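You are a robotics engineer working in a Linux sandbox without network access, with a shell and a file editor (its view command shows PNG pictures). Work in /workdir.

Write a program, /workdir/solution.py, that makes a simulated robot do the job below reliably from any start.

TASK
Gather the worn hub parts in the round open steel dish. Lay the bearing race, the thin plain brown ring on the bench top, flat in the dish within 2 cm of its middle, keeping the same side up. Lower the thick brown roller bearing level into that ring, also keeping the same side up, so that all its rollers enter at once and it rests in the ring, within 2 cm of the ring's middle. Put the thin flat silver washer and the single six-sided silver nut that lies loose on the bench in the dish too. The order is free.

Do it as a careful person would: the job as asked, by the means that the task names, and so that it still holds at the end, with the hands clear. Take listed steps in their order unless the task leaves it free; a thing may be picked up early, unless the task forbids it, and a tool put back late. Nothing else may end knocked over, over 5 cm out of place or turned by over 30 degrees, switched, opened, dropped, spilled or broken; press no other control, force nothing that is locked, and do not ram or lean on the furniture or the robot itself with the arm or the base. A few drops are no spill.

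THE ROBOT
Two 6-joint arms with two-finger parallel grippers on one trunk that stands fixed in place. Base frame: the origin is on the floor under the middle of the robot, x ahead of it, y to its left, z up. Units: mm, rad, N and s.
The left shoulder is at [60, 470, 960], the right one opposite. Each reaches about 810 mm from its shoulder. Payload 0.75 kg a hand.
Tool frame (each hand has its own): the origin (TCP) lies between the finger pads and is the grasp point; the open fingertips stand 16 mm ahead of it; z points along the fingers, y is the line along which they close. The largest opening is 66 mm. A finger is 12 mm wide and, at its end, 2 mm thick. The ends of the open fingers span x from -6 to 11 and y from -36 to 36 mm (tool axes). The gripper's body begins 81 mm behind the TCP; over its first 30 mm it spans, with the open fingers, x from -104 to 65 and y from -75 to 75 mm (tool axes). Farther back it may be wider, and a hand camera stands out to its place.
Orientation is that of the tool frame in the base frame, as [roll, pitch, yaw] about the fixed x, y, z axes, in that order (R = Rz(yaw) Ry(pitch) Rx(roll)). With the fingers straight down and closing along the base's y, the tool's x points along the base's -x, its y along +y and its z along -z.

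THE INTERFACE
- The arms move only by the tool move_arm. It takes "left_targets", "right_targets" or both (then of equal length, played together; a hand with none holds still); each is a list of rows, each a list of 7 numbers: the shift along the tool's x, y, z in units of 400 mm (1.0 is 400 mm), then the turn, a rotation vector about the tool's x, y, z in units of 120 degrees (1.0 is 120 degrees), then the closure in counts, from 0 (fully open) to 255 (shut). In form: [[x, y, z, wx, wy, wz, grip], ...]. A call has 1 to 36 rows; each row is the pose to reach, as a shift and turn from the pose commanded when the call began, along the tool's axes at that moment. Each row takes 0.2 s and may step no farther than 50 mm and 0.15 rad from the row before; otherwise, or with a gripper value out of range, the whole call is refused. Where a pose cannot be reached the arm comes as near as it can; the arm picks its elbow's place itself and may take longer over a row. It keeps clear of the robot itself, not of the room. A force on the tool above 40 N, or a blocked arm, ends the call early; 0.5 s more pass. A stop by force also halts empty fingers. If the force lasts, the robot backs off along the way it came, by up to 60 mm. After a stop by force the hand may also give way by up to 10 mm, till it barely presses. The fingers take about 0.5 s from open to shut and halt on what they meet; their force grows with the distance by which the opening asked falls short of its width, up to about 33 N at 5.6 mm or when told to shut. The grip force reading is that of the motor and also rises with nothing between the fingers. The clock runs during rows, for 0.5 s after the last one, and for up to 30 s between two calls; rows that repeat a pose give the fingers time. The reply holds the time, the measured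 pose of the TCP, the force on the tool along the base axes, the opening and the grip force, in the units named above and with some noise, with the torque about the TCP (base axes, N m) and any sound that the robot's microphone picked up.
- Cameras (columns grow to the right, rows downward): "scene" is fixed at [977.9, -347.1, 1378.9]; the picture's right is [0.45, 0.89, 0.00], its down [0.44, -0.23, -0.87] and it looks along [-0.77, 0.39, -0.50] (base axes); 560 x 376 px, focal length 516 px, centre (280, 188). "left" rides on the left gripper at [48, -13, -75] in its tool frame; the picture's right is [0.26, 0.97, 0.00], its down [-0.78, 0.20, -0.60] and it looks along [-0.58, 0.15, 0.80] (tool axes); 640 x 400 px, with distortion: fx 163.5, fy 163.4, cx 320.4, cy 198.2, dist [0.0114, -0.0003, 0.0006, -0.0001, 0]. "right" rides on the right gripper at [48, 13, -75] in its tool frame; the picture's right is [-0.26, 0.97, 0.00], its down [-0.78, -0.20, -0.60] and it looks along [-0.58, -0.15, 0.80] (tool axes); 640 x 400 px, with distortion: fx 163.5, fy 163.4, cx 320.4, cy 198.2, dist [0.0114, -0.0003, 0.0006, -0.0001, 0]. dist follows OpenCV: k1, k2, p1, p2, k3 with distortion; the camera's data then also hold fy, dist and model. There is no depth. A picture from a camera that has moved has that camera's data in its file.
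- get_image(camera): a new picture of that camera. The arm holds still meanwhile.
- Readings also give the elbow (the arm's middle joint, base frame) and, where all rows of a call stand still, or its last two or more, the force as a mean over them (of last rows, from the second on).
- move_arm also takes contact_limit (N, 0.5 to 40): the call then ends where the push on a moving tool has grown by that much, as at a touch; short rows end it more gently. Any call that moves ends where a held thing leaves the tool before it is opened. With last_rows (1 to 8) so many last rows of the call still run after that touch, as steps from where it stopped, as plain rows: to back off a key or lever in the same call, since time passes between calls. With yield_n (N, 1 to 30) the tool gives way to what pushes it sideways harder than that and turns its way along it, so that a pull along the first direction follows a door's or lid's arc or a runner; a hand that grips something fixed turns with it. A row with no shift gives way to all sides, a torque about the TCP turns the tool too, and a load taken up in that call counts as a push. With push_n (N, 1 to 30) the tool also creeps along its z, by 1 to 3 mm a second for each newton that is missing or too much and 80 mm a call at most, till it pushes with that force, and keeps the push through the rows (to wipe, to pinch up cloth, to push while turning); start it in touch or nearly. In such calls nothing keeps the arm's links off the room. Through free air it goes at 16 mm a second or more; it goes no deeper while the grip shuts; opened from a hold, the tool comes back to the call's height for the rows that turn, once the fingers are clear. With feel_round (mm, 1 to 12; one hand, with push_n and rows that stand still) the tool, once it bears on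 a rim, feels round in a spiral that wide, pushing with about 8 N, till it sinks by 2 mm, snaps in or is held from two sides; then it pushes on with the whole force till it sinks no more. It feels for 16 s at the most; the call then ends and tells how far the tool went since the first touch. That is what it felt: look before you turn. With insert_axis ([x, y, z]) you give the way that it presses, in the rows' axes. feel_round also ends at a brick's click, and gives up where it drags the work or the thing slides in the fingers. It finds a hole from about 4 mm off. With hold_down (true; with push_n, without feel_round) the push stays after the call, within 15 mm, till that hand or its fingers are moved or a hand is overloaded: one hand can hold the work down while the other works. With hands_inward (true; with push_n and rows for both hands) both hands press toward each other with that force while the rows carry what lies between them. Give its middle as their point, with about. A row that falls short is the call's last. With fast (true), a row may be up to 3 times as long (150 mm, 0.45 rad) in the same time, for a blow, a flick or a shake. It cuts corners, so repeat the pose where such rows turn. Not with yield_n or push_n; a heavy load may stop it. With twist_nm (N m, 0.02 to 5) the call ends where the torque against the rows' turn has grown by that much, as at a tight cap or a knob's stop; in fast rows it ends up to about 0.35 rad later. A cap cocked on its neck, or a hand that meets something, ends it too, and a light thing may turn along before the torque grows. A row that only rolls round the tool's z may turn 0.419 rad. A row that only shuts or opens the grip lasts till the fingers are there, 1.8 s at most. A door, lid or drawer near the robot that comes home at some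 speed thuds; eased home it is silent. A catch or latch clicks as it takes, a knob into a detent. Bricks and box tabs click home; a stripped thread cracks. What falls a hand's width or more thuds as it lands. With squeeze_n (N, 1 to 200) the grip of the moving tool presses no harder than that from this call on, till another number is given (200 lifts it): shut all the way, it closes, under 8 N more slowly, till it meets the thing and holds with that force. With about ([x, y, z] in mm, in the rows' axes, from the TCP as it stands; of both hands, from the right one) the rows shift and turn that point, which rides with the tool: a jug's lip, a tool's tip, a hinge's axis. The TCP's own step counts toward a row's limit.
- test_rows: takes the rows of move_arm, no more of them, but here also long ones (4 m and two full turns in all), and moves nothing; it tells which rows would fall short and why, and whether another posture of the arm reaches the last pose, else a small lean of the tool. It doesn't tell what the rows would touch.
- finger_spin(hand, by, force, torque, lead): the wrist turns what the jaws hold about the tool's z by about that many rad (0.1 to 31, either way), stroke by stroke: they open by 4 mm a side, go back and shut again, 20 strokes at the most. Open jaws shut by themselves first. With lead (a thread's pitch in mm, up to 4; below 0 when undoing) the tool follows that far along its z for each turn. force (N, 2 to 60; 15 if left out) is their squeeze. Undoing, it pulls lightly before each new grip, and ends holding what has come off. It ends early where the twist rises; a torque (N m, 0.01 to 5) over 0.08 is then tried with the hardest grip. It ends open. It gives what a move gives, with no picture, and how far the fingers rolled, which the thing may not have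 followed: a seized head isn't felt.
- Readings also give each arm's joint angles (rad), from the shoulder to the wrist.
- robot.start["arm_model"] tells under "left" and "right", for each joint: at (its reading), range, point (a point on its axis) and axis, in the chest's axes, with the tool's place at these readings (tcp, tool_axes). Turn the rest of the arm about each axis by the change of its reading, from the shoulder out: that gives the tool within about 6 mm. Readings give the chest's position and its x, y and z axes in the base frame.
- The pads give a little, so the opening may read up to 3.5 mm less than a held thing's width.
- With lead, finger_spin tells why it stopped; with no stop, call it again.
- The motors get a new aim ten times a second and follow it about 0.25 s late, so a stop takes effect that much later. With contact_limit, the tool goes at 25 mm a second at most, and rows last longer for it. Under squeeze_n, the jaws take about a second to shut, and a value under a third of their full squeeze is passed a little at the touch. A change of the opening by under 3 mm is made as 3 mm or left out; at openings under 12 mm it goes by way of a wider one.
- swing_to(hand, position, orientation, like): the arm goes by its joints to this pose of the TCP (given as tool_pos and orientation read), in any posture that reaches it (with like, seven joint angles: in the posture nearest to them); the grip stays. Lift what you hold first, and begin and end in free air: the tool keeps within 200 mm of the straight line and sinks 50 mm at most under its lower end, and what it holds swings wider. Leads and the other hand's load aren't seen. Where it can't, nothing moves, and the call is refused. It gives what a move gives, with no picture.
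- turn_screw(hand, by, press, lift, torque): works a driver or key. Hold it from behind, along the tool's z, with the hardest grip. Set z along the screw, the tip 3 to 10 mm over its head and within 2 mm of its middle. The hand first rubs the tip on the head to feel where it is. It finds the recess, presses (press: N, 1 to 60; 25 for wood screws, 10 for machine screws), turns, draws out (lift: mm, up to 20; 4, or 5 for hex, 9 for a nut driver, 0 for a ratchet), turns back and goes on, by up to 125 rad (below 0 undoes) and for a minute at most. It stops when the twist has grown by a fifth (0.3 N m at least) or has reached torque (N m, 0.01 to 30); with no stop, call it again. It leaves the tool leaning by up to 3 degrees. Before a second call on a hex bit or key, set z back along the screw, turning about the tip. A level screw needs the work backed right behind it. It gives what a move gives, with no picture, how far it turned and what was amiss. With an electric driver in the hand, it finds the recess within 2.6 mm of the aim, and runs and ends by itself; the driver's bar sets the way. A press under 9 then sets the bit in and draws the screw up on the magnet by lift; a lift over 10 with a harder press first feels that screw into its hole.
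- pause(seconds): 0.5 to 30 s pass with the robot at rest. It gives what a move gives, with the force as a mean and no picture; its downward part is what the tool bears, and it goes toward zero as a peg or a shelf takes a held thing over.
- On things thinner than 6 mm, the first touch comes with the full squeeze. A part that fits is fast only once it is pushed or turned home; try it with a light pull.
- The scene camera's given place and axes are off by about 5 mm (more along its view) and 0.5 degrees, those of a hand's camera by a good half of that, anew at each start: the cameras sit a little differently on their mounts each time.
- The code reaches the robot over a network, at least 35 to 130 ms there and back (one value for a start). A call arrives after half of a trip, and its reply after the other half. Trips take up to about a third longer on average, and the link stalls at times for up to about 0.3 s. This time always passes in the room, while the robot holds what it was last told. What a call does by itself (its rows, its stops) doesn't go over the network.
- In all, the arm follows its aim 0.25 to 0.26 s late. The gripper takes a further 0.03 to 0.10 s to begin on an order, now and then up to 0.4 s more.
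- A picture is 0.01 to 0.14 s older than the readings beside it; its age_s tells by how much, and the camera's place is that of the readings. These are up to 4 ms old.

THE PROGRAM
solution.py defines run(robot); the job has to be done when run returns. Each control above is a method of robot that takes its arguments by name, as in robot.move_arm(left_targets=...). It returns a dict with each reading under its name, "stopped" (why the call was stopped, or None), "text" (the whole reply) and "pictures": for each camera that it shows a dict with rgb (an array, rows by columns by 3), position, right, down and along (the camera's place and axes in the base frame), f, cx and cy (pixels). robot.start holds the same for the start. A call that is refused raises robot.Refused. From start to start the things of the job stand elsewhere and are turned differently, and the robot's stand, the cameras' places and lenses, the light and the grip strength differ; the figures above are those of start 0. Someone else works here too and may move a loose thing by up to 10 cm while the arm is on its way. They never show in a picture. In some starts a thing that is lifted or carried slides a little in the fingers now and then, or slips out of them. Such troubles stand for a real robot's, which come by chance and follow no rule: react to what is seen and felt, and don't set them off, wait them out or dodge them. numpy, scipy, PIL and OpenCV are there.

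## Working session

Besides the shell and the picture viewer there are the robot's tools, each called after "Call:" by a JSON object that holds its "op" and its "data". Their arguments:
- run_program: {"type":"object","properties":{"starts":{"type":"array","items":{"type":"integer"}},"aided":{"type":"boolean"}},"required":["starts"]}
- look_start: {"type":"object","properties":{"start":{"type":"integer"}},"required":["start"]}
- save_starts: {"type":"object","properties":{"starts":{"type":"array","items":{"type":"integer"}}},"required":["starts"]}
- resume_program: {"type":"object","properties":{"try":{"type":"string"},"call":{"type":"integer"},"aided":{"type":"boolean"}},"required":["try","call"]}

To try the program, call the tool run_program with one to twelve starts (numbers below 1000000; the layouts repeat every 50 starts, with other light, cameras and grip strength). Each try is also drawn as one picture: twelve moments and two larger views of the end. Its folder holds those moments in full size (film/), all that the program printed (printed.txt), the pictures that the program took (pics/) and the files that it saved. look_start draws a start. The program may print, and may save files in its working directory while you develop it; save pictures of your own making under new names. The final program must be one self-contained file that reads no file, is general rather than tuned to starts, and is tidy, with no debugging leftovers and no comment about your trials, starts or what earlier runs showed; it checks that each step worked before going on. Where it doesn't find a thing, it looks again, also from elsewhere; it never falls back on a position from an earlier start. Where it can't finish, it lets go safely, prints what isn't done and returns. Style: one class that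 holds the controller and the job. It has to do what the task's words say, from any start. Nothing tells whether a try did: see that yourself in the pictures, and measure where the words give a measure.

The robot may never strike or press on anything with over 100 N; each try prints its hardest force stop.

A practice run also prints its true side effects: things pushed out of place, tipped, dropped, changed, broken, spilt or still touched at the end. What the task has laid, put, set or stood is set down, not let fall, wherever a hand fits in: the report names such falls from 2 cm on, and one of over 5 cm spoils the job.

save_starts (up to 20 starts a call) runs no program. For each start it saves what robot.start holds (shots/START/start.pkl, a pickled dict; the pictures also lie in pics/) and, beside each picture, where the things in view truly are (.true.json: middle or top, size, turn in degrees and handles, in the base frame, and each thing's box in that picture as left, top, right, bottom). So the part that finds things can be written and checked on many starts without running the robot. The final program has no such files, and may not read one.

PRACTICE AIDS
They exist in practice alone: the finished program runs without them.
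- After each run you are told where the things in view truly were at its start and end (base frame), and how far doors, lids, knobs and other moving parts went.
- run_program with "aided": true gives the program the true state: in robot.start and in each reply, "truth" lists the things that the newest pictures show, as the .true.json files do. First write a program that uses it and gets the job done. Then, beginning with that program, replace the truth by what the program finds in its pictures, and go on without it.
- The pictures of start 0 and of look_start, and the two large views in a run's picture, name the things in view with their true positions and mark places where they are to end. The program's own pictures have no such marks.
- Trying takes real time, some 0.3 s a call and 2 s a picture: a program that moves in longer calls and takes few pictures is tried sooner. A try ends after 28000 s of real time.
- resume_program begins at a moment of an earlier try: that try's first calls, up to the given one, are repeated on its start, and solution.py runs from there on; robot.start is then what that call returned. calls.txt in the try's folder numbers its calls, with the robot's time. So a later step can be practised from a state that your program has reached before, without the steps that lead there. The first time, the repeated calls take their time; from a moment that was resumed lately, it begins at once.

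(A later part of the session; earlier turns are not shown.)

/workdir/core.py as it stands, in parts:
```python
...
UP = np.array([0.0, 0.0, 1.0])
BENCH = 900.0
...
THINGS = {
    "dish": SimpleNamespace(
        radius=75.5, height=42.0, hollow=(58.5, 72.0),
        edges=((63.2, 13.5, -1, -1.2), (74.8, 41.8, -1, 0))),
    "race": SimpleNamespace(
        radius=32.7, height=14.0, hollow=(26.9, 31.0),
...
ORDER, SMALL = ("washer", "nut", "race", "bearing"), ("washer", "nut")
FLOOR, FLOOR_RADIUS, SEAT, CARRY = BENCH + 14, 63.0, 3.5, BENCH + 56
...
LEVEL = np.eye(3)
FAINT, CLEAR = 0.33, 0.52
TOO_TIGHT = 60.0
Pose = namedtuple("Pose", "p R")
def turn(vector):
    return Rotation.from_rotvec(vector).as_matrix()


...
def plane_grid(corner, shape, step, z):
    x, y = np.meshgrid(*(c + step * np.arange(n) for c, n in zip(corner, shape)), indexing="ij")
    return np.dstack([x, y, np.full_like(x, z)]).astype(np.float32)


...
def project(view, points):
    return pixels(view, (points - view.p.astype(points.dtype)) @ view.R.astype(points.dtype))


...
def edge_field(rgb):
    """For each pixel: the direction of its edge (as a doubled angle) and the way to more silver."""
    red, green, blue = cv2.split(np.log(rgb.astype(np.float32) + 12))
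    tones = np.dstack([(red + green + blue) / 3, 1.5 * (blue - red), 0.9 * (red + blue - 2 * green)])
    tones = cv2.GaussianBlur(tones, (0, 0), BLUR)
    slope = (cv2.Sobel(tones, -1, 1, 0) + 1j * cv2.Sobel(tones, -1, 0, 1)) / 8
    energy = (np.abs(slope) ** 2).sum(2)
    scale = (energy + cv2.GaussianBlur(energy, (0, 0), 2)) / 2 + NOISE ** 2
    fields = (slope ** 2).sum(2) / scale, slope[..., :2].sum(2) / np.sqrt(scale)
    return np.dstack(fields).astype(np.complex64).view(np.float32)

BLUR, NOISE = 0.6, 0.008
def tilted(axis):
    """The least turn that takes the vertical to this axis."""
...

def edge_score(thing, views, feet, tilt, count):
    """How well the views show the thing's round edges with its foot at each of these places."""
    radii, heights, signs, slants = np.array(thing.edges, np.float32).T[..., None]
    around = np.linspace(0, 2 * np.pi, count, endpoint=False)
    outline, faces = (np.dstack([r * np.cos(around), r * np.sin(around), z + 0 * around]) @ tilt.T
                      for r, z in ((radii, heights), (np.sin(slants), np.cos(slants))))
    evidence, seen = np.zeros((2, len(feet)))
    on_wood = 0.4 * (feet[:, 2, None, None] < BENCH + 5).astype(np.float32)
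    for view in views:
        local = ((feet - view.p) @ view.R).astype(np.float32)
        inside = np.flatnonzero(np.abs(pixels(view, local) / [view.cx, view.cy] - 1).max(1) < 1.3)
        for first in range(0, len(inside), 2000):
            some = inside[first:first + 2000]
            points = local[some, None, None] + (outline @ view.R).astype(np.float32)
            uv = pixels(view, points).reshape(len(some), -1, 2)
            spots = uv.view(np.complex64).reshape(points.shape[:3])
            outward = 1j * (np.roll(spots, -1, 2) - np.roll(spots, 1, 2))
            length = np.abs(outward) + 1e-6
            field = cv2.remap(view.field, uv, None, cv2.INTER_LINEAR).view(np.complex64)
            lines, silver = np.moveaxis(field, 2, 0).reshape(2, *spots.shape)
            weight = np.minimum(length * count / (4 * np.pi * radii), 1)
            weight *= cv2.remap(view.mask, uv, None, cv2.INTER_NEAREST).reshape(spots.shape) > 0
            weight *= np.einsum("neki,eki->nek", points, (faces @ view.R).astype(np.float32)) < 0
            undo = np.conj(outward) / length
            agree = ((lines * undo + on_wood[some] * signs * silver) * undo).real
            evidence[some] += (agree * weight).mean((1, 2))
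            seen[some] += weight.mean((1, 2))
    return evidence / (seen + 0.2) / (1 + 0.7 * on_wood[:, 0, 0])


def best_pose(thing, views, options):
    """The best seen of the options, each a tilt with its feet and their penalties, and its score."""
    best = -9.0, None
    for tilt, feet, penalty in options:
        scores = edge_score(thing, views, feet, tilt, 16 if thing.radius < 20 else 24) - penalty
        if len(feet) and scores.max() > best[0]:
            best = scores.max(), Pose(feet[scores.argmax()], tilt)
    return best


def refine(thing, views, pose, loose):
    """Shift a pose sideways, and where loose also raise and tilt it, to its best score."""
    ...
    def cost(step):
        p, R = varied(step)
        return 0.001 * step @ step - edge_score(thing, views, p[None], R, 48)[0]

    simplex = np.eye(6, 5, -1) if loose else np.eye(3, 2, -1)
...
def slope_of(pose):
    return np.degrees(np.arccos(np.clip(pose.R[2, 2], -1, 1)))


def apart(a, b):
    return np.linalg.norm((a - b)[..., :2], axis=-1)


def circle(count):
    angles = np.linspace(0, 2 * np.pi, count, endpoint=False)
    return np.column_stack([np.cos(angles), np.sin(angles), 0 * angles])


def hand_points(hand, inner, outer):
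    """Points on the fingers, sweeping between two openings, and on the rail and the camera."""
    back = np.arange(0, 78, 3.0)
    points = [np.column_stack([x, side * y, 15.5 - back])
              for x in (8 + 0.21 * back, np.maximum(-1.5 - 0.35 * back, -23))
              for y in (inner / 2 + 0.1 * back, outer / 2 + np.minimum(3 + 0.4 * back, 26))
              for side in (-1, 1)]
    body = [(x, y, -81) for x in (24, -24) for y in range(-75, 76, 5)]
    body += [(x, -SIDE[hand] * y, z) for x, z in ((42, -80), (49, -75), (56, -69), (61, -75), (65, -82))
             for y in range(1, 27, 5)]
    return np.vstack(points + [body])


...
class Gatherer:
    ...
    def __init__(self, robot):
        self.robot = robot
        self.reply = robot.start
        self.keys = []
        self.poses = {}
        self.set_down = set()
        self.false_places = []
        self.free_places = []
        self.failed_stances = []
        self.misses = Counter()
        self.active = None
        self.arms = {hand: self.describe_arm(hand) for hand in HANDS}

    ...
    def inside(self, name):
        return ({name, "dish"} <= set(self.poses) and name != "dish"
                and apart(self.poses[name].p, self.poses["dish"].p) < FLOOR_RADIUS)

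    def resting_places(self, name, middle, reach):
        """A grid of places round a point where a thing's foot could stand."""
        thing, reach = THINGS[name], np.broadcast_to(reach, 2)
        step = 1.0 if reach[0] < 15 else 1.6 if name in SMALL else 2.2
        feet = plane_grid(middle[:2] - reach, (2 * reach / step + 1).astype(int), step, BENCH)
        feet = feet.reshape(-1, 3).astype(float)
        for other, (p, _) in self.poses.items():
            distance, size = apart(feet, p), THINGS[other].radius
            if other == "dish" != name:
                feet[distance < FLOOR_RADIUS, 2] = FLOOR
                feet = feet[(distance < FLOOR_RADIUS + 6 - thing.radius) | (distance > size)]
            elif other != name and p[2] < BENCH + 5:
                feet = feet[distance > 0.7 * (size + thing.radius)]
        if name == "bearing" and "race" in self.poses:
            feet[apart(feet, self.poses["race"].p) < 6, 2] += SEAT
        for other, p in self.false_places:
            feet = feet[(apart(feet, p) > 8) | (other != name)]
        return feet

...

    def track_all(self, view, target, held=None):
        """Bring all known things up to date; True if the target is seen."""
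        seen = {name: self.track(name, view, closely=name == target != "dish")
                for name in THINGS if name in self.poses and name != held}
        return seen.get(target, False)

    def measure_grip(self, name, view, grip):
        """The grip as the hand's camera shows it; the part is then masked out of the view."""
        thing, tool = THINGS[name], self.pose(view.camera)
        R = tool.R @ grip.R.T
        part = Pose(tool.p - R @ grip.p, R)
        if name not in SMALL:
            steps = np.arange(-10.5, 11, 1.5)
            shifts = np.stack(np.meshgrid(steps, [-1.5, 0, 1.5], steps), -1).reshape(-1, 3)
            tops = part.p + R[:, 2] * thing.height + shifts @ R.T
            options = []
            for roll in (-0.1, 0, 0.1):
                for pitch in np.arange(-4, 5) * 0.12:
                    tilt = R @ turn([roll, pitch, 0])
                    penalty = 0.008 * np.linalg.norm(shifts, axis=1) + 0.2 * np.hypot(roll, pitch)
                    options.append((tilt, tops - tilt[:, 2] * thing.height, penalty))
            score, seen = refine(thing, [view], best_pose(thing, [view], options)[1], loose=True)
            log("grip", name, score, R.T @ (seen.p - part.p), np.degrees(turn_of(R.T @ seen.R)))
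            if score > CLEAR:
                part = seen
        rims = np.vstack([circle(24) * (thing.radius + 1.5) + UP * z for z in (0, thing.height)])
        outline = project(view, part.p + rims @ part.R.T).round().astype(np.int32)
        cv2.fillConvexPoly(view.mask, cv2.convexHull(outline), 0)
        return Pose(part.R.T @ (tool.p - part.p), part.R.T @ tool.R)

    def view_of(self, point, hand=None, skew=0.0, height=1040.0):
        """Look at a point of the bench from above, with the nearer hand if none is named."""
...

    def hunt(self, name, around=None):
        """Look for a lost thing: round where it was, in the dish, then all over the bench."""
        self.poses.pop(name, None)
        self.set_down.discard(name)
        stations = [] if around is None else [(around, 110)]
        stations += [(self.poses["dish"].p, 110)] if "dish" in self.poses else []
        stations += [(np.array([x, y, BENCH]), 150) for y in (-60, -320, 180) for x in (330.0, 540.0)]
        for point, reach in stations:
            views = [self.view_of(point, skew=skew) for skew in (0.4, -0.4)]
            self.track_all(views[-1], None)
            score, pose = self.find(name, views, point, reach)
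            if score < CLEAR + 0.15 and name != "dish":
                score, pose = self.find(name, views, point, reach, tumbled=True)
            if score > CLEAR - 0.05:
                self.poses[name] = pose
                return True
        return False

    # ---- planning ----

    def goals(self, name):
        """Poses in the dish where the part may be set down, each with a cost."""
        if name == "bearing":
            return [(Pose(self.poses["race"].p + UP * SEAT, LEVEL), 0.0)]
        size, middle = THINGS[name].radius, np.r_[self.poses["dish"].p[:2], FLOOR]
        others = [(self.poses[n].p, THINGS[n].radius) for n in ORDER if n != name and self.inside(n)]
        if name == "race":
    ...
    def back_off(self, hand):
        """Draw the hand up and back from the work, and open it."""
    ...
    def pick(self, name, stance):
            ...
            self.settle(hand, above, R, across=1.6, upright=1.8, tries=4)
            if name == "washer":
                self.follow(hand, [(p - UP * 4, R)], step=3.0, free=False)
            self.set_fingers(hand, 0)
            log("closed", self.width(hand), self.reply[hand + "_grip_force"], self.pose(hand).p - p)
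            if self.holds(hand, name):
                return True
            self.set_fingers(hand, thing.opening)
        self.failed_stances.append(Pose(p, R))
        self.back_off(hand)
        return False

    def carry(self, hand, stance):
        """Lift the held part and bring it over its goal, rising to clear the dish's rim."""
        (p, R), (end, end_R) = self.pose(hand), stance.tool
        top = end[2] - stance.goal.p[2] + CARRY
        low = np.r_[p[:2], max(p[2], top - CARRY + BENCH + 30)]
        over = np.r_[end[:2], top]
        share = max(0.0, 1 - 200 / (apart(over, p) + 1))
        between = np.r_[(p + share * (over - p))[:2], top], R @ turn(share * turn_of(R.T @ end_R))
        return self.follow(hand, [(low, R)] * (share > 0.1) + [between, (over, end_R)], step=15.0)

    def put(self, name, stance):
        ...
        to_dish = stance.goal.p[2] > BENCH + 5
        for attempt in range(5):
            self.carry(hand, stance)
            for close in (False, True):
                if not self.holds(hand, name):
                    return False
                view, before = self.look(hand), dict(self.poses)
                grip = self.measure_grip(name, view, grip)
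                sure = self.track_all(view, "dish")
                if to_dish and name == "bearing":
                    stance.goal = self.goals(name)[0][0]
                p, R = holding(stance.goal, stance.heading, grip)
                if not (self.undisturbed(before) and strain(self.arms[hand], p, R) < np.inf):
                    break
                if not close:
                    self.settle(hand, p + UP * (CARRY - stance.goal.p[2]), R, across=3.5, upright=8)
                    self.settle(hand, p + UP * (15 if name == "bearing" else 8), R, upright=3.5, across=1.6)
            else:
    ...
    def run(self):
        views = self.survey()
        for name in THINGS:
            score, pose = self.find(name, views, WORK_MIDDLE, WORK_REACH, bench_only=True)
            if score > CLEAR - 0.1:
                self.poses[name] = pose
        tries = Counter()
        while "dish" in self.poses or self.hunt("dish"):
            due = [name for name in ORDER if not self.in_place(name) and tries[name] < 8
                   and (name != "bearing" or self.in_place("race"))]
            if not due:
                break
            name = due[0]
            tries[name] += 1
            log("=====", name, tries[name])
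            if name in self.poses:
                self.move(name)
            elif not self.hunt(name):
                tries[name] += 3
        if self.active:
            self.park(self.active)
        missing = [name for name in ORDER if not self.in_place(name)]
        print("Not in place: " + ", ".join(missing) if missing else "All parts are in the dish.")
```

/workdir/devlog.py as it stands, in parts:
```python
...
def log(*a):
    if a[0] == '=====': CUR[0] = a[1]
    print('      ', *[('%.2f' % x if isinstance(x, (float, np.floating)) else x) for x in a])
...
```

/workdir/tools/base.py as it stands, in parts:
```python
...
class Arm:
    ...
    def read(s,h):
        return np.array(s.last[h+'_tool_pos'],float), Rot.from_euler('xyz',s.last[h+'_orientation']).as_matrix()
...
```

```bash
cd /workdir && cp core.py tools/core_v2.py && python3 - <<'EOF'
s=open('core.py').read()
def rep(a,b,n=1):
    global s
    assert s.count(a)==n,(a,s.count(a))
    s=s.replace(a,b)
def between(a,b,new):
    global s
    i=s.index(a); j=s.index(b,i); s=s[:i]+new+s[j:]
rep("FAINT, CLEAR = 0.33, 0.52","FAINT, CLEAR, SURE = 0.33, 0.52, 0.72")
rep("(0, 0), BLUR)","(0, 0), 0.6)")
rep("NOISE ** 2","0.008 ** 2")
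between("\nBLUR, NOISE","def edge_score","\n\n")
rep('''    """How well the views show the thing's round edges with its foot at each of these places."""''',
    '''    """How well the thing's round edges fit with its foot at each place, and how much is in sight."""''')
rep("    return evidence / (seen + 0.2) / (1 + 0.7 * on_wood[:, 0, 0])","    return evidence / (seen + 0.2) / (1 + 0.7 * on_wood[:, 0, 0]), seen")
rep("16 if thing.radius < 20 else 24) - penalty","16 if thing.radius < 20 else 24)[0] - penalty")
rep("p[None], R, 48)[0]\n","p[None], R, 48)[0][0]\n")
rep('''def hand_points(''','''def outline(view, thing, pose, heights, margin):
    """A picture-sized mask of what the thing covers between these heights."""
    rims = np.vstack([circle(24) * (thing.radius + margin) + UP * z for z in heights])
    corners = project(view, pose.p + rims @ pose.R.T).round().astype(np.int32)
    return cv2.fillConvexPoly(np.zeros_like(view.mask), cv2.convexHull(corners), 255)


def hand_points(''')
rep("        self.false_places = []\n","")
rep("        self.misses = Counter()\n","")
between("    def resting_places(","    def track_all(",'''    def ground_of(self, name):
        return FLOOR if self.inside(name) else BENCH

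    def neighbours(self, name, ground):
        """The other things that share this ground with a thing, but not the race with its bearing."""
        return {other: pose for other, pose in self.poses.items()
                if other != name != "dish" and self.ground_of(other) == ground
                and (name, other) != ("bearing", "race")}

    def unhidden(self, view, name, ground):
        """The view without what the other known things cover of this ground."""
        mask = view.mask.copy()
        if ground == FLOOR:
            mask &= outline(view, THINGS["dish"], self.poses["dish"], [THINGS["dish"].height], 0)
        for other, pose in self.neighbours(name, ground).items():
            mask &= ~outline(view, THINGS[other], pose, [0, THINGS[other].height], 0.5)
        return SimpleNamespace(**{**vars(view), "mask": mask})

    def resting_places(self, name, middle, reach, ground):
        """A grid of places round a point where a thing's foot could stand."""
        thing, reach = THINGS[name], np.broadcast_to(reach, 2)
        step = 1.0 if reach[0] < 15 else 1.6 if name in SMALL else 2.2
        feet = plane_grid(middle[:2] - reach, (2 * reach / step + 1).astype(int), step, ground)
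        feet = feet.reshape(-1, 3).astype(float)
        if ground == FLOOR:
            feet = feet[apart(feet, self.poses["dish"].p) < FLOOR_RADIUS + 6 - thing.radius]
        if name == "bearing" and "race" in self.poses:
            feet[apart(feet, self.poses["race"].p) < 6, 2] += SEAT
        return feet

    def find(self, name, views, middle, reach, ground, tumbled=False):
        """Score and pose of a thing within reach of a point: level, or also tilted if tumbled."""
        thing, feet = THINGS[name], self.resting_places(name, middle, reach, ground)
        views, options = [self.unhidden(view, name, ground) for view in views], [(LEVEL, feet, 0.0)]
        if tumbled:
            slopes = (15, 30) if name in SMALL else (7, 14, 21, 29, 38)
            for slope in np.radians(slopes + (90,) * (name == "nut")):
                options += [(turn(hinge * slope), feet + UP * thing.radius * np.sin(slope), 0.05)
                            for hinge in circle(min(int(6 + 25 * slope), 18))]
        score, pose = best_pose(thing, views, options)
        if pose is not None:
            score, pose = refine(thing, views, pose, loose=slope_of(pose) > 1)
            score -= 0.05 * (slope_of(pose) > 1)
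            log("find", name, reach, score, pose.p, slope_of(pose))
        return score, pose

    def in_sight(self, name, view):
        (p, R), view = self.poses[name], self.unhidden(view, name, self.ground_of(name))
        return edge_score(THINGS[name], [view], p[None], R, 24)[1][0] > 0.35

    def track(self, name, view, closely=False):
        """Look for a thing where it was and, if it has gone, round about; True if it is seen."""
        last, ground = self.poses[name], self.ground_of(name)
        if not (closely or name == "dish" or self.in_sight(name, view)):
            return False
        score, pose = self.find(name, [view], last.p, 6, ground, closely or slope_of(last) > 1)
        if score < CLEAR and self.in_sight(name, view):
            for other_ground in {ground, BENCH}:
                far_score, far = self.find(name, [view], last.p, 125, other_ground)
                if far_score > max(CLEAR + 0.08 * (not closely), score + 0.15):
                    score, pose = far_score, far
        if name == "dish" and score > CLEAR and apart(pose.p, last.p) > 6:
            for other in list(filter(self.inside, ORDER)):
                self.poses[other] = Pose(self.poses[other].p + pose.p - last.p, self.poses[other].R)
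        if score > (FAINT if closely else CLEAR):
            self.poses[name] = pose
        if not self.inside(name):
            self.set_down.discard(name)
        return score > FAINT

''')
between("        rims = np.vstack([circle(24) * (thing.radius + 1.5)","        return Pose(part.R.T @ (tool.p","        view.mask &= ~outline(view, thing, part, [0, thing.height], 1.5)\n")
between("    def hunt(","    # ---- planning",'''    def hunt(self, name, around=None):
        """Look for a lost thing: round where it was, in the dish, then all over the bench."""
        self.poses.pop(name, None)
        self.set_down.discard(name)
        grounds = (BENCH, FLOOR) if "dish" in self.poses else (BENCH,)
        stations = [] if around is None else [around]
        stations += [self.poses["dish"].p] if "dish" in self.poses else []
        stations += [np.array([x, y, BENCH]) for y in (-60, -320, 180) for x in (330.0, 540.0)]
        best = CLEAR - 0.1, None
        for point in stations:
            views = [self.view_of(point, skew=skew) for skew in (0.4, -0.4)]
            self.track_all(views[-1], None)
            for tumbled in (False, name != "dish"):
                finds = [self.find(name, views, point, 140, ground, tumbled) for ground in grounds]
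                best = max([best] + finds, key=lambda found: found[0])
                if best[0] > SURE:
                    break
            if best[0] > SURE:
                break
        if best[1] is not None:
            self.poses[name] = best[1]
        return name in self.poses

''')
rep('''        self.failed_stances.append(Pose(p, R))
        self.back_off(hand)
''','''        self.failed_stances.append(Pose(p, R))
        self.back_off(hand)
        self.hunt(name, around=self.poses[name].p)
''')
rep("[(low, R)] * (share > 0.1) + [between, (over, end_R)], step=15.0)","([(low, R)] if share > 0.1 else []) + [between, (over, end_R)], step=15.0)")
rep("WORK_REACH, bench_only=True)","WORK_REACH, BENCH)")
rep("                sure = self.track_all(view, \"dish\")\n","                self.track_all(view, \"dish\")\n")
open('core.py','w').write(s)
EOF
python3 -c "import core" && cat core.py devlog.py > solution.py
```

```text
(no output)
```

Call:
{"op": "run_program", "data": {"starts": [9,0,4,6,5,7], "aided": true}}

```text
start 9: the program ran to its end; ended at 163 s after 84 calls; force stops 0; side effects: none; picture: runs/011_start9/film.png
truly, at the start (base frame, mm): worn bearing race middle [472.0, -30.0, 907.0], turned -123.0 degrees; dish top [426.0, -183.0, 914.0], turned 177.0 degrees; used outer wheel bearing middle [444.0, -315.0, 908.0], turned -64.0 degrees; flat washer middle [268.0, -96.0, 901.0], turned -47.0 degrees; parts dish middle [426.0, -183.0, 921.0], turned 177.0 degrees; large hex nut middle [320.0, -200.0, 905.0], turned -90.0 degrees; red shop rag middle [380.0, 529.0, 903.0], its own corners [[261.0, 644.0, 901.0], [266.0, 417.0, 901.0], [499.0, 418.0, 901.0], [500.0, 644.0, 901.0]], 97% lying open; grease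 brush middle [349.0, 363.0, 904.0], turned -89.0 degrees; hub dust cap middle [560.0, 530.0, 920.0], turned -90.0 degrees; hand ratchet drive square middle [500.0, 310.0, 921.0], turned to -0.0 degrees (shut 0.0, open 360.0); hand ratchet reverse lever middle [496.0, 281.0, 919.0], turned to -30.0 degrees (shut -30.0, open 30.0); hub dust cap middle [580.0, 620.0, 920.0], turned -90.0 degrees; cordless ratchet drive square middle [630.0, 350.0, 931.0], turned to 0.0 degrees (shut 0.0, open 360.0); short socket middle [591.0, -496.0, 918.0], turned -103.0 degrees; short socket middle [583.0, -524.0, 918.0], turned -105.0 degrees; short socket middle [574.0, -550.0, 918.0], turned -109.0 degrees
truly, at the end (base frame, mm): worn bearing race middle [421.0, -187.0, 921.0], turned -132.0 degrees; dish top [426.0, -183.0, 914.0], turned 178.0 degrees; used outer wheel bearing middle [421.0, -187.0, 926.0], turned -69.0 degrees; flat washer middle [448.0, -142.0, 915.0], turned -46.0 degrees; parts dish middle [426.0, -183.0, 921.0], turned 178.0 degrees; grease brush middle [349.0, 363.0, 904.0], turned -89.0 degrees; red shop rag middle [380.0, 529.0, 903.0], its own corners [[261.0, 644.0, 901.0], [266.0, 417.0, 901.0], [499.0, 418.0, 901.0], [500.0, 644.0, 901.0]], 97% lying open; hand ratchet drive square middle [500.0, 310.0, 921.0], turned to -0.0 degrees (shut 0.0, open 360.0); hand ratchet reverse lever middle [496.0, 281.0, 919.0], turned to -30.0 degrees (shut -30.0, open 30.0); hand ratchet middle [500.0, 218.0, 910.0], turned -90.0 degrees; hub dust cap middle [560.0, 530.0, 920.0], turned -90.0 degrees; short socket middle [591.0, -496.0, 918.0], turned -103.0 degrees; short socket middle [583.0, -524.0, 918.0], turned -105.0 degrees; short socket middle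 [574.0, -550.0, 918.0], turned -109.0 degrees; short socket middle [568.0, -574.0, 918.0], turned -35.0 degrees; cordless ratchet drive square middle [630.0, 350.0, 931.0], turned to 0.0 degrees (shut 0.0, open 360.0)
truly, parts that move: hand ratchet drive square turns from 0 (shut) to 360 (open) degrees: -0 at the start, -0 to -0 on the way, -0 at the end; hand ratchet reverse lever turns from -30 (shut) to 30 (open) degrees: -30 at the start, -30 to -30 on the way, -30 at the end; cordless ratchet drive square turns from 0 (shut) to 360 (open) degrees: 0 at the start, 0 to 0 on the way, 0 at the end; cordless ratchet trigger slides from 0 (shut) to 4 (open) mm: -0 at the start, -0 to -0 on the way, -0 at the end; cordless ratchet reverse lever turns from -30 (shut) to 30 (open) degrees: -30 at the start, -30 to -30 on the way, -30 at the end
All parts are in the dish.

start 0: the program ran to its end; ended at 212 s after 112 calls; force stops 0; side effects: flat washer was let fall 3 cm into its place; picture: runs/011_start0/film.png
truly, at the start (base frame, mm): worn bearing race middle [333.0, 105.0, 907.0], turned -114.0 degrees; dish top [530.0, -3.0, 914.0], turned 25.0 degrees; used outer wheel bearing middle [338.0, -158.0, 908.0], turned -13.0 degrees; flat washer middle [385.0, 13.0, 901.0], turned 57.0 degrees; parts dish middle [530.0, -3.0, 921.0], turned 25.0 degrees; large hex nut middle [370.0, -100.0, 905.0], turned -90.0 degrees; hand ratchet middle [550.0, 318.0, 910.0], turned -90.0 degrees; hand ratchet reverse lever middle [546.0, 381.0, 919.0], turned to -30.0 degrees (shut -30.0, open 30.0); grease brush middle [398.0, 463.0, 904.0], turned -89.0 degrees
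truly, at the end (base frame, mm): worn bearing race middle [523.0, -3.0, 922.0], turned -88.0 degrees; dish top [530.0, -3.0, 914.0], turned 25.0 degrees; used outer wheel bearing middle [523.0, -3.0, 927.0], turned 7.0 degrees; flat washer middle [500.0, 19.0, 915.0], turned 66.0 degrees; parts dish middle [530.0, -3.0, 921.0], turned 25.0 degrees; large hex nut middle [571.0, -1.0, 919.0], turned -102.0 degrees; grease brush middle [398.0, 463.0, 904.0], turned -89.0 degrees; hand ratchet reverse lever middle [546.0, 381.0, 919.0], turned to -30.0 degrees (shut -30.0, open 30.0); hand ratchet middle [550.0, 318.0, 910.0], turned -90.0 degrees; red shop rag middle [430.0, 629.0, 903.0], its own corners [[311.0, 744.0, 901.0], [316.0, 517.0, 901.0], [549.0, 518.0, 901.0], [550.0, 744.0, 901.0]], 97% lying open; short socket middle [610.0, -495.0, 917.0], turned -139.0 degrees; short socket middle [618.0, -474.0, 918.0], turned -35.0 degrees; short socket middle [604.0, -516.0, 917.0], turned -107.0 degrees; short socket middle [625.0, -450.0, 918.0], turned -109.0 degrees; short socket middle [599.0, -536.0, 917.0], turned -131.0 degrees; short socket middle [633.0, -424.0, 918.0], turned -105.0 degrees
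truly, parts that move: hand ratchet reverse lever turns from -30 (shut) to 30 (open) degrees: -30 at the start, -30 to -30 on the way, -30 at the end; universal joint head turns from -28 (shut) to 28 (open) degrees: 13 at the start, 13 to 13 on the way, 13 at the end; hand ratchet drive square turns from 0 (shut) to 360 (open) degrees: -0 at the start, -0 to -0 on the way, -0 at the end; cordless ratchet trigger slides from 0 (shut) to 4 (open) mm: -0 at the start, -0 to -0 on the way, -0 at the end; cordless ratchet reverse lever turns from -30 (shut) to 30 (open) degrees: -30 at the start, -30 to -30 on the way, -30 at the end; cordless ratchet drive square turns from 0 (shut) to 360 (open) degrees: 0 at the start, 0 to 0 on the way, 0 at the end
All parts are in the dish.

start 4: the program ran to its end; ended at 182 s after 100 calls; force stops 0; side effects: none; picture: runs/011_start4/film.png
truly, at the start (base frame, mm): worn bearing race middle [500.0, 160.0, 907.0], turned -90.0 degrees; dish top [583.0, 12.0, 914.0], turned 116.0 degrees; used outer wheel bearing middle [532.0, -249.0, 908.0], turned -83.0 degrees; flat washer middle [386.0, 111.0, 901.0], turned -29.0 degrees; parts dish middle [583.0, 12.0, 921.0], turned 116.0 degrees; large hex nut middle [420.0, -50.0, 905.0], turned -90.0 degrees
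truly, at the end (base frame, mm): worn bearing race middle [590.0, -1.0, 921.0], turned -77.0 degrees; dish top [583.0, 12.0, 914.0], turned 116.0 degrees; used outer wheel bearing middle [590.0, -1.0, 926.0], turned -47.0 degrees; flat washer middle [559.0, 39.0, 915.0], turned -28.0 degrees; parts dish middle [583.0, 12.0, 921.0], turned 116.0 degrees; large hex nut middle [619.0, 34.0, 919.0], turned -17.0 degrees; short socket middle [649.0, -486.0, 917.0], turned -131.0 degrees; short socket middle [643.0, -506.0, 917.0], turned -111.0 degrees; short socket middle [654.0, -466.0, 917.0], turned -107.0 degrees; short socket middle [660.0, -445.0, 917.0], turned -139.0 degrees; short socket middle [668.0, -424.0, 918.0], turned -35.0 degrees; short socket middle [674.0, -400.0, 918.0], turned -109.0 degrees; short socket middle [683.0, -374.0, 918.0], turned -105.0 degrees; short socket middle [691.0, -346.0, 918.0], turned -103.0 degrees; deep socket middle [719.0, -392.0, 935.0], turned -85.0 degrees; socket tray middle [704.0, -368.0, 919.0], turned -105.0 degrees
truly, parts that move: cordless ratchet trigger slides from 0 (shut) to 4 (open) mm: -0 at the start, -0 to -0 on the way, -0 at the end; hand ratchet reverse lever turns from -30 (shut) to 30 (open) degrees: -30 at the start, -30 to -30 on the way, -30 at the end; hand ratchet drive square turns from 0 (shut) to 360 (open) degrees: -0 at the start, -0 to -0 on the way, -0 at the end; universal joint head turns from -28 (shut) to 28 (open) degrees: 13 at the start, 13 to 13 on the way, 13 at the end
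All parts are in the dish.

start 6: the program ran to its end; ended at 168 s after 89 calls; force stops 0; side effects: none; picture: runs/011_start6/film.png
truly, at the start (base frame, mm): worn bearing race middle [436.0, 7.0, 907.0], turned 79.0 degrees; dish top [488.0, -136.0, 914.0], turned -162.0 degrees; used outer wheel bearing middle [461.0, -410.0, 908.0], turned -106.0 degrees; flat washer middle [320.0, -74.0, 901.0], turned -48.0 degrees; parts dish middle [488.0, -136.0, 921.0], turned -162.0 degrees; large hex nut middle [370.0, -200.0, 905.0], turned -90.0 degrees; red shop rag middle [430.0, 529.0, 903.0], its own corners [[311.0, 644.0, 901.0], [316.0, 417.0, 901.0], [549.0, 418.0, 901.0], [550.0, 644.0, 901.0]], 97% lying open; grease brush middle [398.0, 363.0, 904.0], turned -89.0 degrees; hub dust cap middle [610.0, 530.0, 920.0], turned -90.0 degrees; hand ratchet drive square middle [550.0, 310.0, 921.0], turned to -0.0 degrees (shut 0.0, open 360.0); hub dust cap middle [630.0, 620.0, 920.0], turned -90.0 degrees; cordless ratchet drive square middle [680.0, 350.0, 931.0], turned to 0.0 degrees (shut 0.0, open 360.0); hand ratchet middle [550.0, 218.0, 910.0], turned -90.0 degrees; cordless ratchet middle [680.0, 239.0, 921.0], turned 100.0 degrees; cordless ratchet trigger middle [680.0, 190.0, 946.0], slid to -0.0 (shut 0.0, open 4.0); short socket middle [641.0, -496.0, 918.0], turned -103.0 degrees
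truly, at the end (base frame, mm): worn bearing race middle [483.0, -143.0, 921.0], turned 62.0 degrees; dish top [488.0, -136.0, 914.0], turned -162.0 degrees; used outer wheel bearing middle [483.0, -143.0, 926.0], turned -87.0 degrees; flat washer middle [512.0, -94.0, 915.0], turned -47.0 degrees; parts dish middle [488.0, -136.0, 921.0], turned -162.0 degrees; large hex nut middle [537.0, -123.0, 919.0], turned -106.0 degrees; grease brush middle [398.0, 363.0, 904.0], turned -89.0 degrees; red shop rag middle [430.0, 529.0, 903.0], its own corners [[311.0, 644.0, 901.0], [316.0, 417.0, 901.0], [549.0, 418.0, 901.0], [550.0, 644.0, 901.0]], 97% lying open; hand ratchet drive square middle [550.0, 310.0, 921.0], turned to -0.0 degrees (shut 0.0, open 360.0); hand ratchet reverse lever middle [546.0, 281.0, 919.0], turned to -30.0 degrees (shut -30.0, open 30.0); hand ratchet middle [550.0, 218.0, 910.0], turned -90.0 degrees; hub dust cap middle [610.0, 530.0, 920.0], turned -90.0 degrees; short socket middle [641.0, -496.0, 918.0], turned -103.0 degrees; short socket middle [633.0, -524.0, 918.0], turned -105.0 degrees; short socket middle [625.0, -550.0, 918.0], turned -109.0 degrees; short socket middle [610.0, -595.0, 917.0], turned -139.0 degrees
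truly, parts that move: hand ratchet drive square turns from 0 (shut) to 360 (open) degrees: -0 at the start, -0 to -0 on the way, -0 at the end; cordless ratchet drive square turns from 0 (shut) to 360 (open) degrees: 0 at the start, 0 to 0 on the way, 0 at the end; cordless ratchet trigger slides from 0 (shut) to 4 (open) mm: -0 at the start, -0 to -0 on the way, -0 at the end; hand ratchet reverse lever turns from -30 (shut) to 30 (open) degrees: -30 at the start, -30 to -30 on the way, -30 at the end; cordless ratchet reverse lever turns from -30 (shut) to 30 (open) degrees: -30 at the start, -30 to -30 on the way, -30 at the end
All parts are in the dish.

start 5: the program ran to its end; ended at 46 s after 21 calls; force stops 0; side effects: none; picture: runs/011_start5/film.png
truly, at the start (base frame, mm): worn bearing race middle [468.0, 108.0, 907.0], turned -123.0 degrees; dish top [457.0, -48.0, 914.0], turned 83.0 degrees; used outer wheel bearing middle [355.0, -248.0, 908.0], turned 155.0 degrees; flat washer middle [316.0, 82.0, 901.0], turned 87.0 degrees; parts dish middle [457.0, -48.0, 921.0], turned 83.0 degrees; large hex nut middle [320.0, -100.0, 905.0], turned -90.0 degrees; hand ratchet middle [500.0, 318.0, 910.0], turned -90.0 degrees; short socket middle [591.0, -396.0, 918.0], turned -103.0 degrees; short socket middle [583.0, -424.0, 918.0], turned -105.0 degrees; deep socket middle [658.0, -321.0, 935.0], turned 95.0 degrees; deep socket middle [664.0, -300.0, 935.0], turned 15.0 degrees; deep socket middle [669.0, -280.0, 935.0], turned 45.0 degrees; deep socket middle [652.0, -342.0, 935.0], turned 25.0 degrees; battery pack middle [630.0, 199.0, 921.0], turned 97.0 degrees; deep socket middle [644.0, -364.0, 935.0], turned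 65.0 degrees; short socket middle [574.0, -450.0, 918.0], turned -109.0 degrees
truly, at the end (base frame, mm): worn bearing race middle [468.0, 108.0, 907.0], turned -123.0 degrees; dish top [457.0, -48.0, 914.0], turned 83.0 degrees; used outer wheel bearing middle [355.0, -248.0, 908.0], turned 155.0 degrees; flat washer middle [287.0, 14.0, 901.0], turned 92.0 degrees; parts dish middle [457.0, -48.0, 921.0], turned 83.0 degrees; large hex nut middle [320.0, -100.0, 905.0], turned -90.0 degrees; grease brush middle [349.0, 463.0, 904.0], turned -89.0 degrees; hand ratchet reverse lever middle [496.0, 381.0, 919.0], turned to -30.0 degrees (shut -30.0, open 30.0); hand ratchet drive square middle [500.0, 410.0, 921.0], turned to -0.0 degrees (shut 0.0, open 360.0); hand ratchet middle [500.0, 318.0, 910.0], turned -90.0 degrees; red shop rag middle [380.0, 629.0, 903.0], its own corners [[261.0, 744.0, 901.0], [266.0, 517.0, 901.0], [499.0, 518.0, 901.0], [500.0, 744.0, 901.0]], 97% lying open; battery pack middle [630.0, 199.0, 921.0], turned 97.0 degrees; cordless ratchet reverse lever middle [626.0, 419.0, 929.0], turned to -30.0 degrees (shut -30.0, open 30.0); cordless ratchet drive square middle [630.0, 450.0, 931.0], turned to 0.0 degrees (shut 0.0, open 360.0); cordless ratchet trigger middle [630.0, 290.0, 946.0], slid to -0.0 (shut 0.0, open 4.0); cordless ratchet middle [630.0, 339.0, 921.0], turned 100.0 degrees
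truly, parts that move: universal joint head turns from -28 (shut) to 28 (open) degrees: 13 at the start, 13 to 13 on the way, 13 at the end; hand ratchet drive square turns from 0 (shut) to 360 (open) degrees: -0 at the start, -0 to -0 on the way, -0 at the end; cordless ratchet trigger slides from 0 (shut) to 4 (open) mm: -0 at the start, -0 to -0 on the way, -0 at the end; hand ratchet reverse lever turns from -30 (shut) to 30 (open) degrees: -30 at the start, -30 to -30 on the way, -30 at the end; cordless ratchet reverse lever turns from -30 (shut) to 30 (open) degrees: -30 at the start, -30 to -30 on the way, -30 at the end; cordless ratchet drive square turns from 0 (shut) to 360 (open) degrees: 0 at the start, 0 to 0 on the way, 0 at the end
Traceback (most recent call last):
  File "solution.py", line 1115, in run
    g.run()
    ~~~~~^^
  File "solution.py", line 1057, in run
    self.move(name)
    ~~~~~~~~~^^^^^^
  File "solution.py", line 1009, in move
    if pick is None or not self.pick(name, pick):
                           ~~~~~~~~~^^^^^^^^^^^^
  File "solution.py", line 937, in pick
    self.follow(hand, [(above, R)], step=8.0)
    ~~~~~~~~~~~^^^^^^^^^^^^^^^^^^^^^^^^^^^^^^
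  File "solution.py", line 1094, in follow
    r = _follow(self, hand, poses, *a, **kw); _report(self, hand, 'to', *poses[-1]); return r
  File "solution.py", line 533, in follow
    return self.drive(hand, path[1:], **options)
           ~~~~~~~~~~^^^^^^^^^^^^^^^^^^^^^^^^^^^
  File "solution.py", line 515, in drive
    done = self.play(hand, aims + aims[-1:], **options)
  File "solution.py", line 489, in play
    self.reply = self.robot.move_arm(**{hand + "_targets": rows}, **options)
                 ~~~~~~~~~~~~~~~~~~~^^^^^^^^^^^^^^^^^^^^^^^^^^^^^^^^^^^^^^^^
  File "solution.py", line 1078, in call
    r = getattr(s.r, name)(**kw); s.n += 1
Refused: row 3 steps farther than a row can; nothing moved

start 7: the program ran to its end; ended at 178 s after 90 calls; force stops 0; side effects: none; picture: runs/011_start7/film.png
truly, at the start (base frame, mm): worn bearing race middle [359.0, 43.0, 907.0], turned 1.0 degrees; dish top [460.0, -80.0, 914.0], turned -90.0 degrees; used outer wheel bearing middle [331.0, -320.0, 908.0], turned 83.0 degrees; flat washer middle [287.0, -108.0, 901.0], turned 148.0 degrees; parts dish middle [460.0, -80.0, 921.0], turned -90.0 degrees; large hex nut middle [320.0, -150.0, 905.0], turned -90.0 degrees; grease brush middle [348.0, 413.0, 904.0], turned -89.0 degrees; red shop rag middle [380.0, 579.0, 903.0], its own corners [[261.0, 694.0, 901.0], [266.0, 467.0, 901.0], [499.0, 468.0, 901.0], [500.0, 694.0, 901.0]], 97% lying open; hand ratchet drive square middle [500.0, 360.0, 921.0], turned to -0.0 degrees (shut 0.0, open 360.0); hand ratchet reverse lever middle [496.0, 331.0, 919.0], turned to -30.0 degrees (shut -30.0, open 30.0); hub dust cap middle [560.0, 580.0, 920.0], turned -90.0 degrees; cordless ratchet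 drive square middle [630.0, 400.0, 931.0], turned to 0.0 degrees (shut 0.0, open 360.0); hand ratchet middle [500.0, 268.0, 910.0], turned -90.0 degrees; hub dust cap middle [580.0, 670.0, 920.0], turned -90.0 degrees; cordless ratchet middle [630.0, 289.0, 921.0], turned 100.0 degrees; cordless ratchet trigger middle [630.0, 240.0, 946.0], slid to -0.0 (shut 0.0, open 4.0)
truly, at the end (base frame, mm): worn bearing race middle [451.0, -85.0, 921.0], turned -4.0 degrees; dish top [460.0, -80.0, 914.0], turned -90.0 degrees; used outer wheel bearing middle [451.0, -85.0, 927.0], turned 99.0 degrees; parts dish middle [460.0, -80.0, 921.0], turned -90.0 degrees; large hex nut middle [474.0, -32.0, 919.0], turned -73.0 degrees; grease brush middle [348.0, 413.0, 904.0], turned -89.0 degrees; hand ratchet drive square middle [500.0, 360.0, 921.0], turned to -0.0 degrees (shut 0.0, open 360.0); hand ratchet reverse lever middle [496.0, 331.0, 919.0], turned to -30.0 degrees (shut -30.0, open 30.0); red shop rag middle [380.0, 579.0, 903.0], its own corners [[261.0, 694.0, 901.0], [266.0, 467.0, 901.0], [499.0, 468.0, 901.0], [500.0, 694.0, 901.0]], 97% lying open; hand ratchet middle [500.0, 268.0, 910.0], turned -90.0 degrees; short socket middle [583.0, -474.0, 918.0], turned -105.0 degrees; short socket middle [575.0, -500.0, 918.0], turned -109.0 degrees; short socket middle [591.0, -446.0, 918.0], turned -103.0 degrees; socket tray middle [604.0, -468.0, 919.0], turned -105.0 degrees; hub dust cap middle [560.0, 580.0, 920.0], turned -90.0 degrees; deep socket middle [619.0, -492.0, 935.0], turned -85.0 degrees
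truly, parts that move: hand ratchet drive square turns from 0 (shut) to 360 (open) degrees: -0 at the start, -0 to -0 on the way, -0 at the end; hand ratchet reverse lever turns from -30 (shut) to 30 (open) degrees: -30 at the start, -30 to -30 on the way, -30 at the end; cordless ratchet drive square turns from 0 (shut) to 360 (open) degrees: 0 at the start, 0 to 0 on the way, 0 at the end; cordless ratchet trigger slides from 0 (shut) to 4 (open) mm: -0 at the start, -0 to -0 on the way, -0 at the end; cordless ratchet reverse lever turns from -30 (shut) to 30 (open) degrees: -30 at the start, -30 to -30 on the way, -30 at the end
All parts are in the dish.
```

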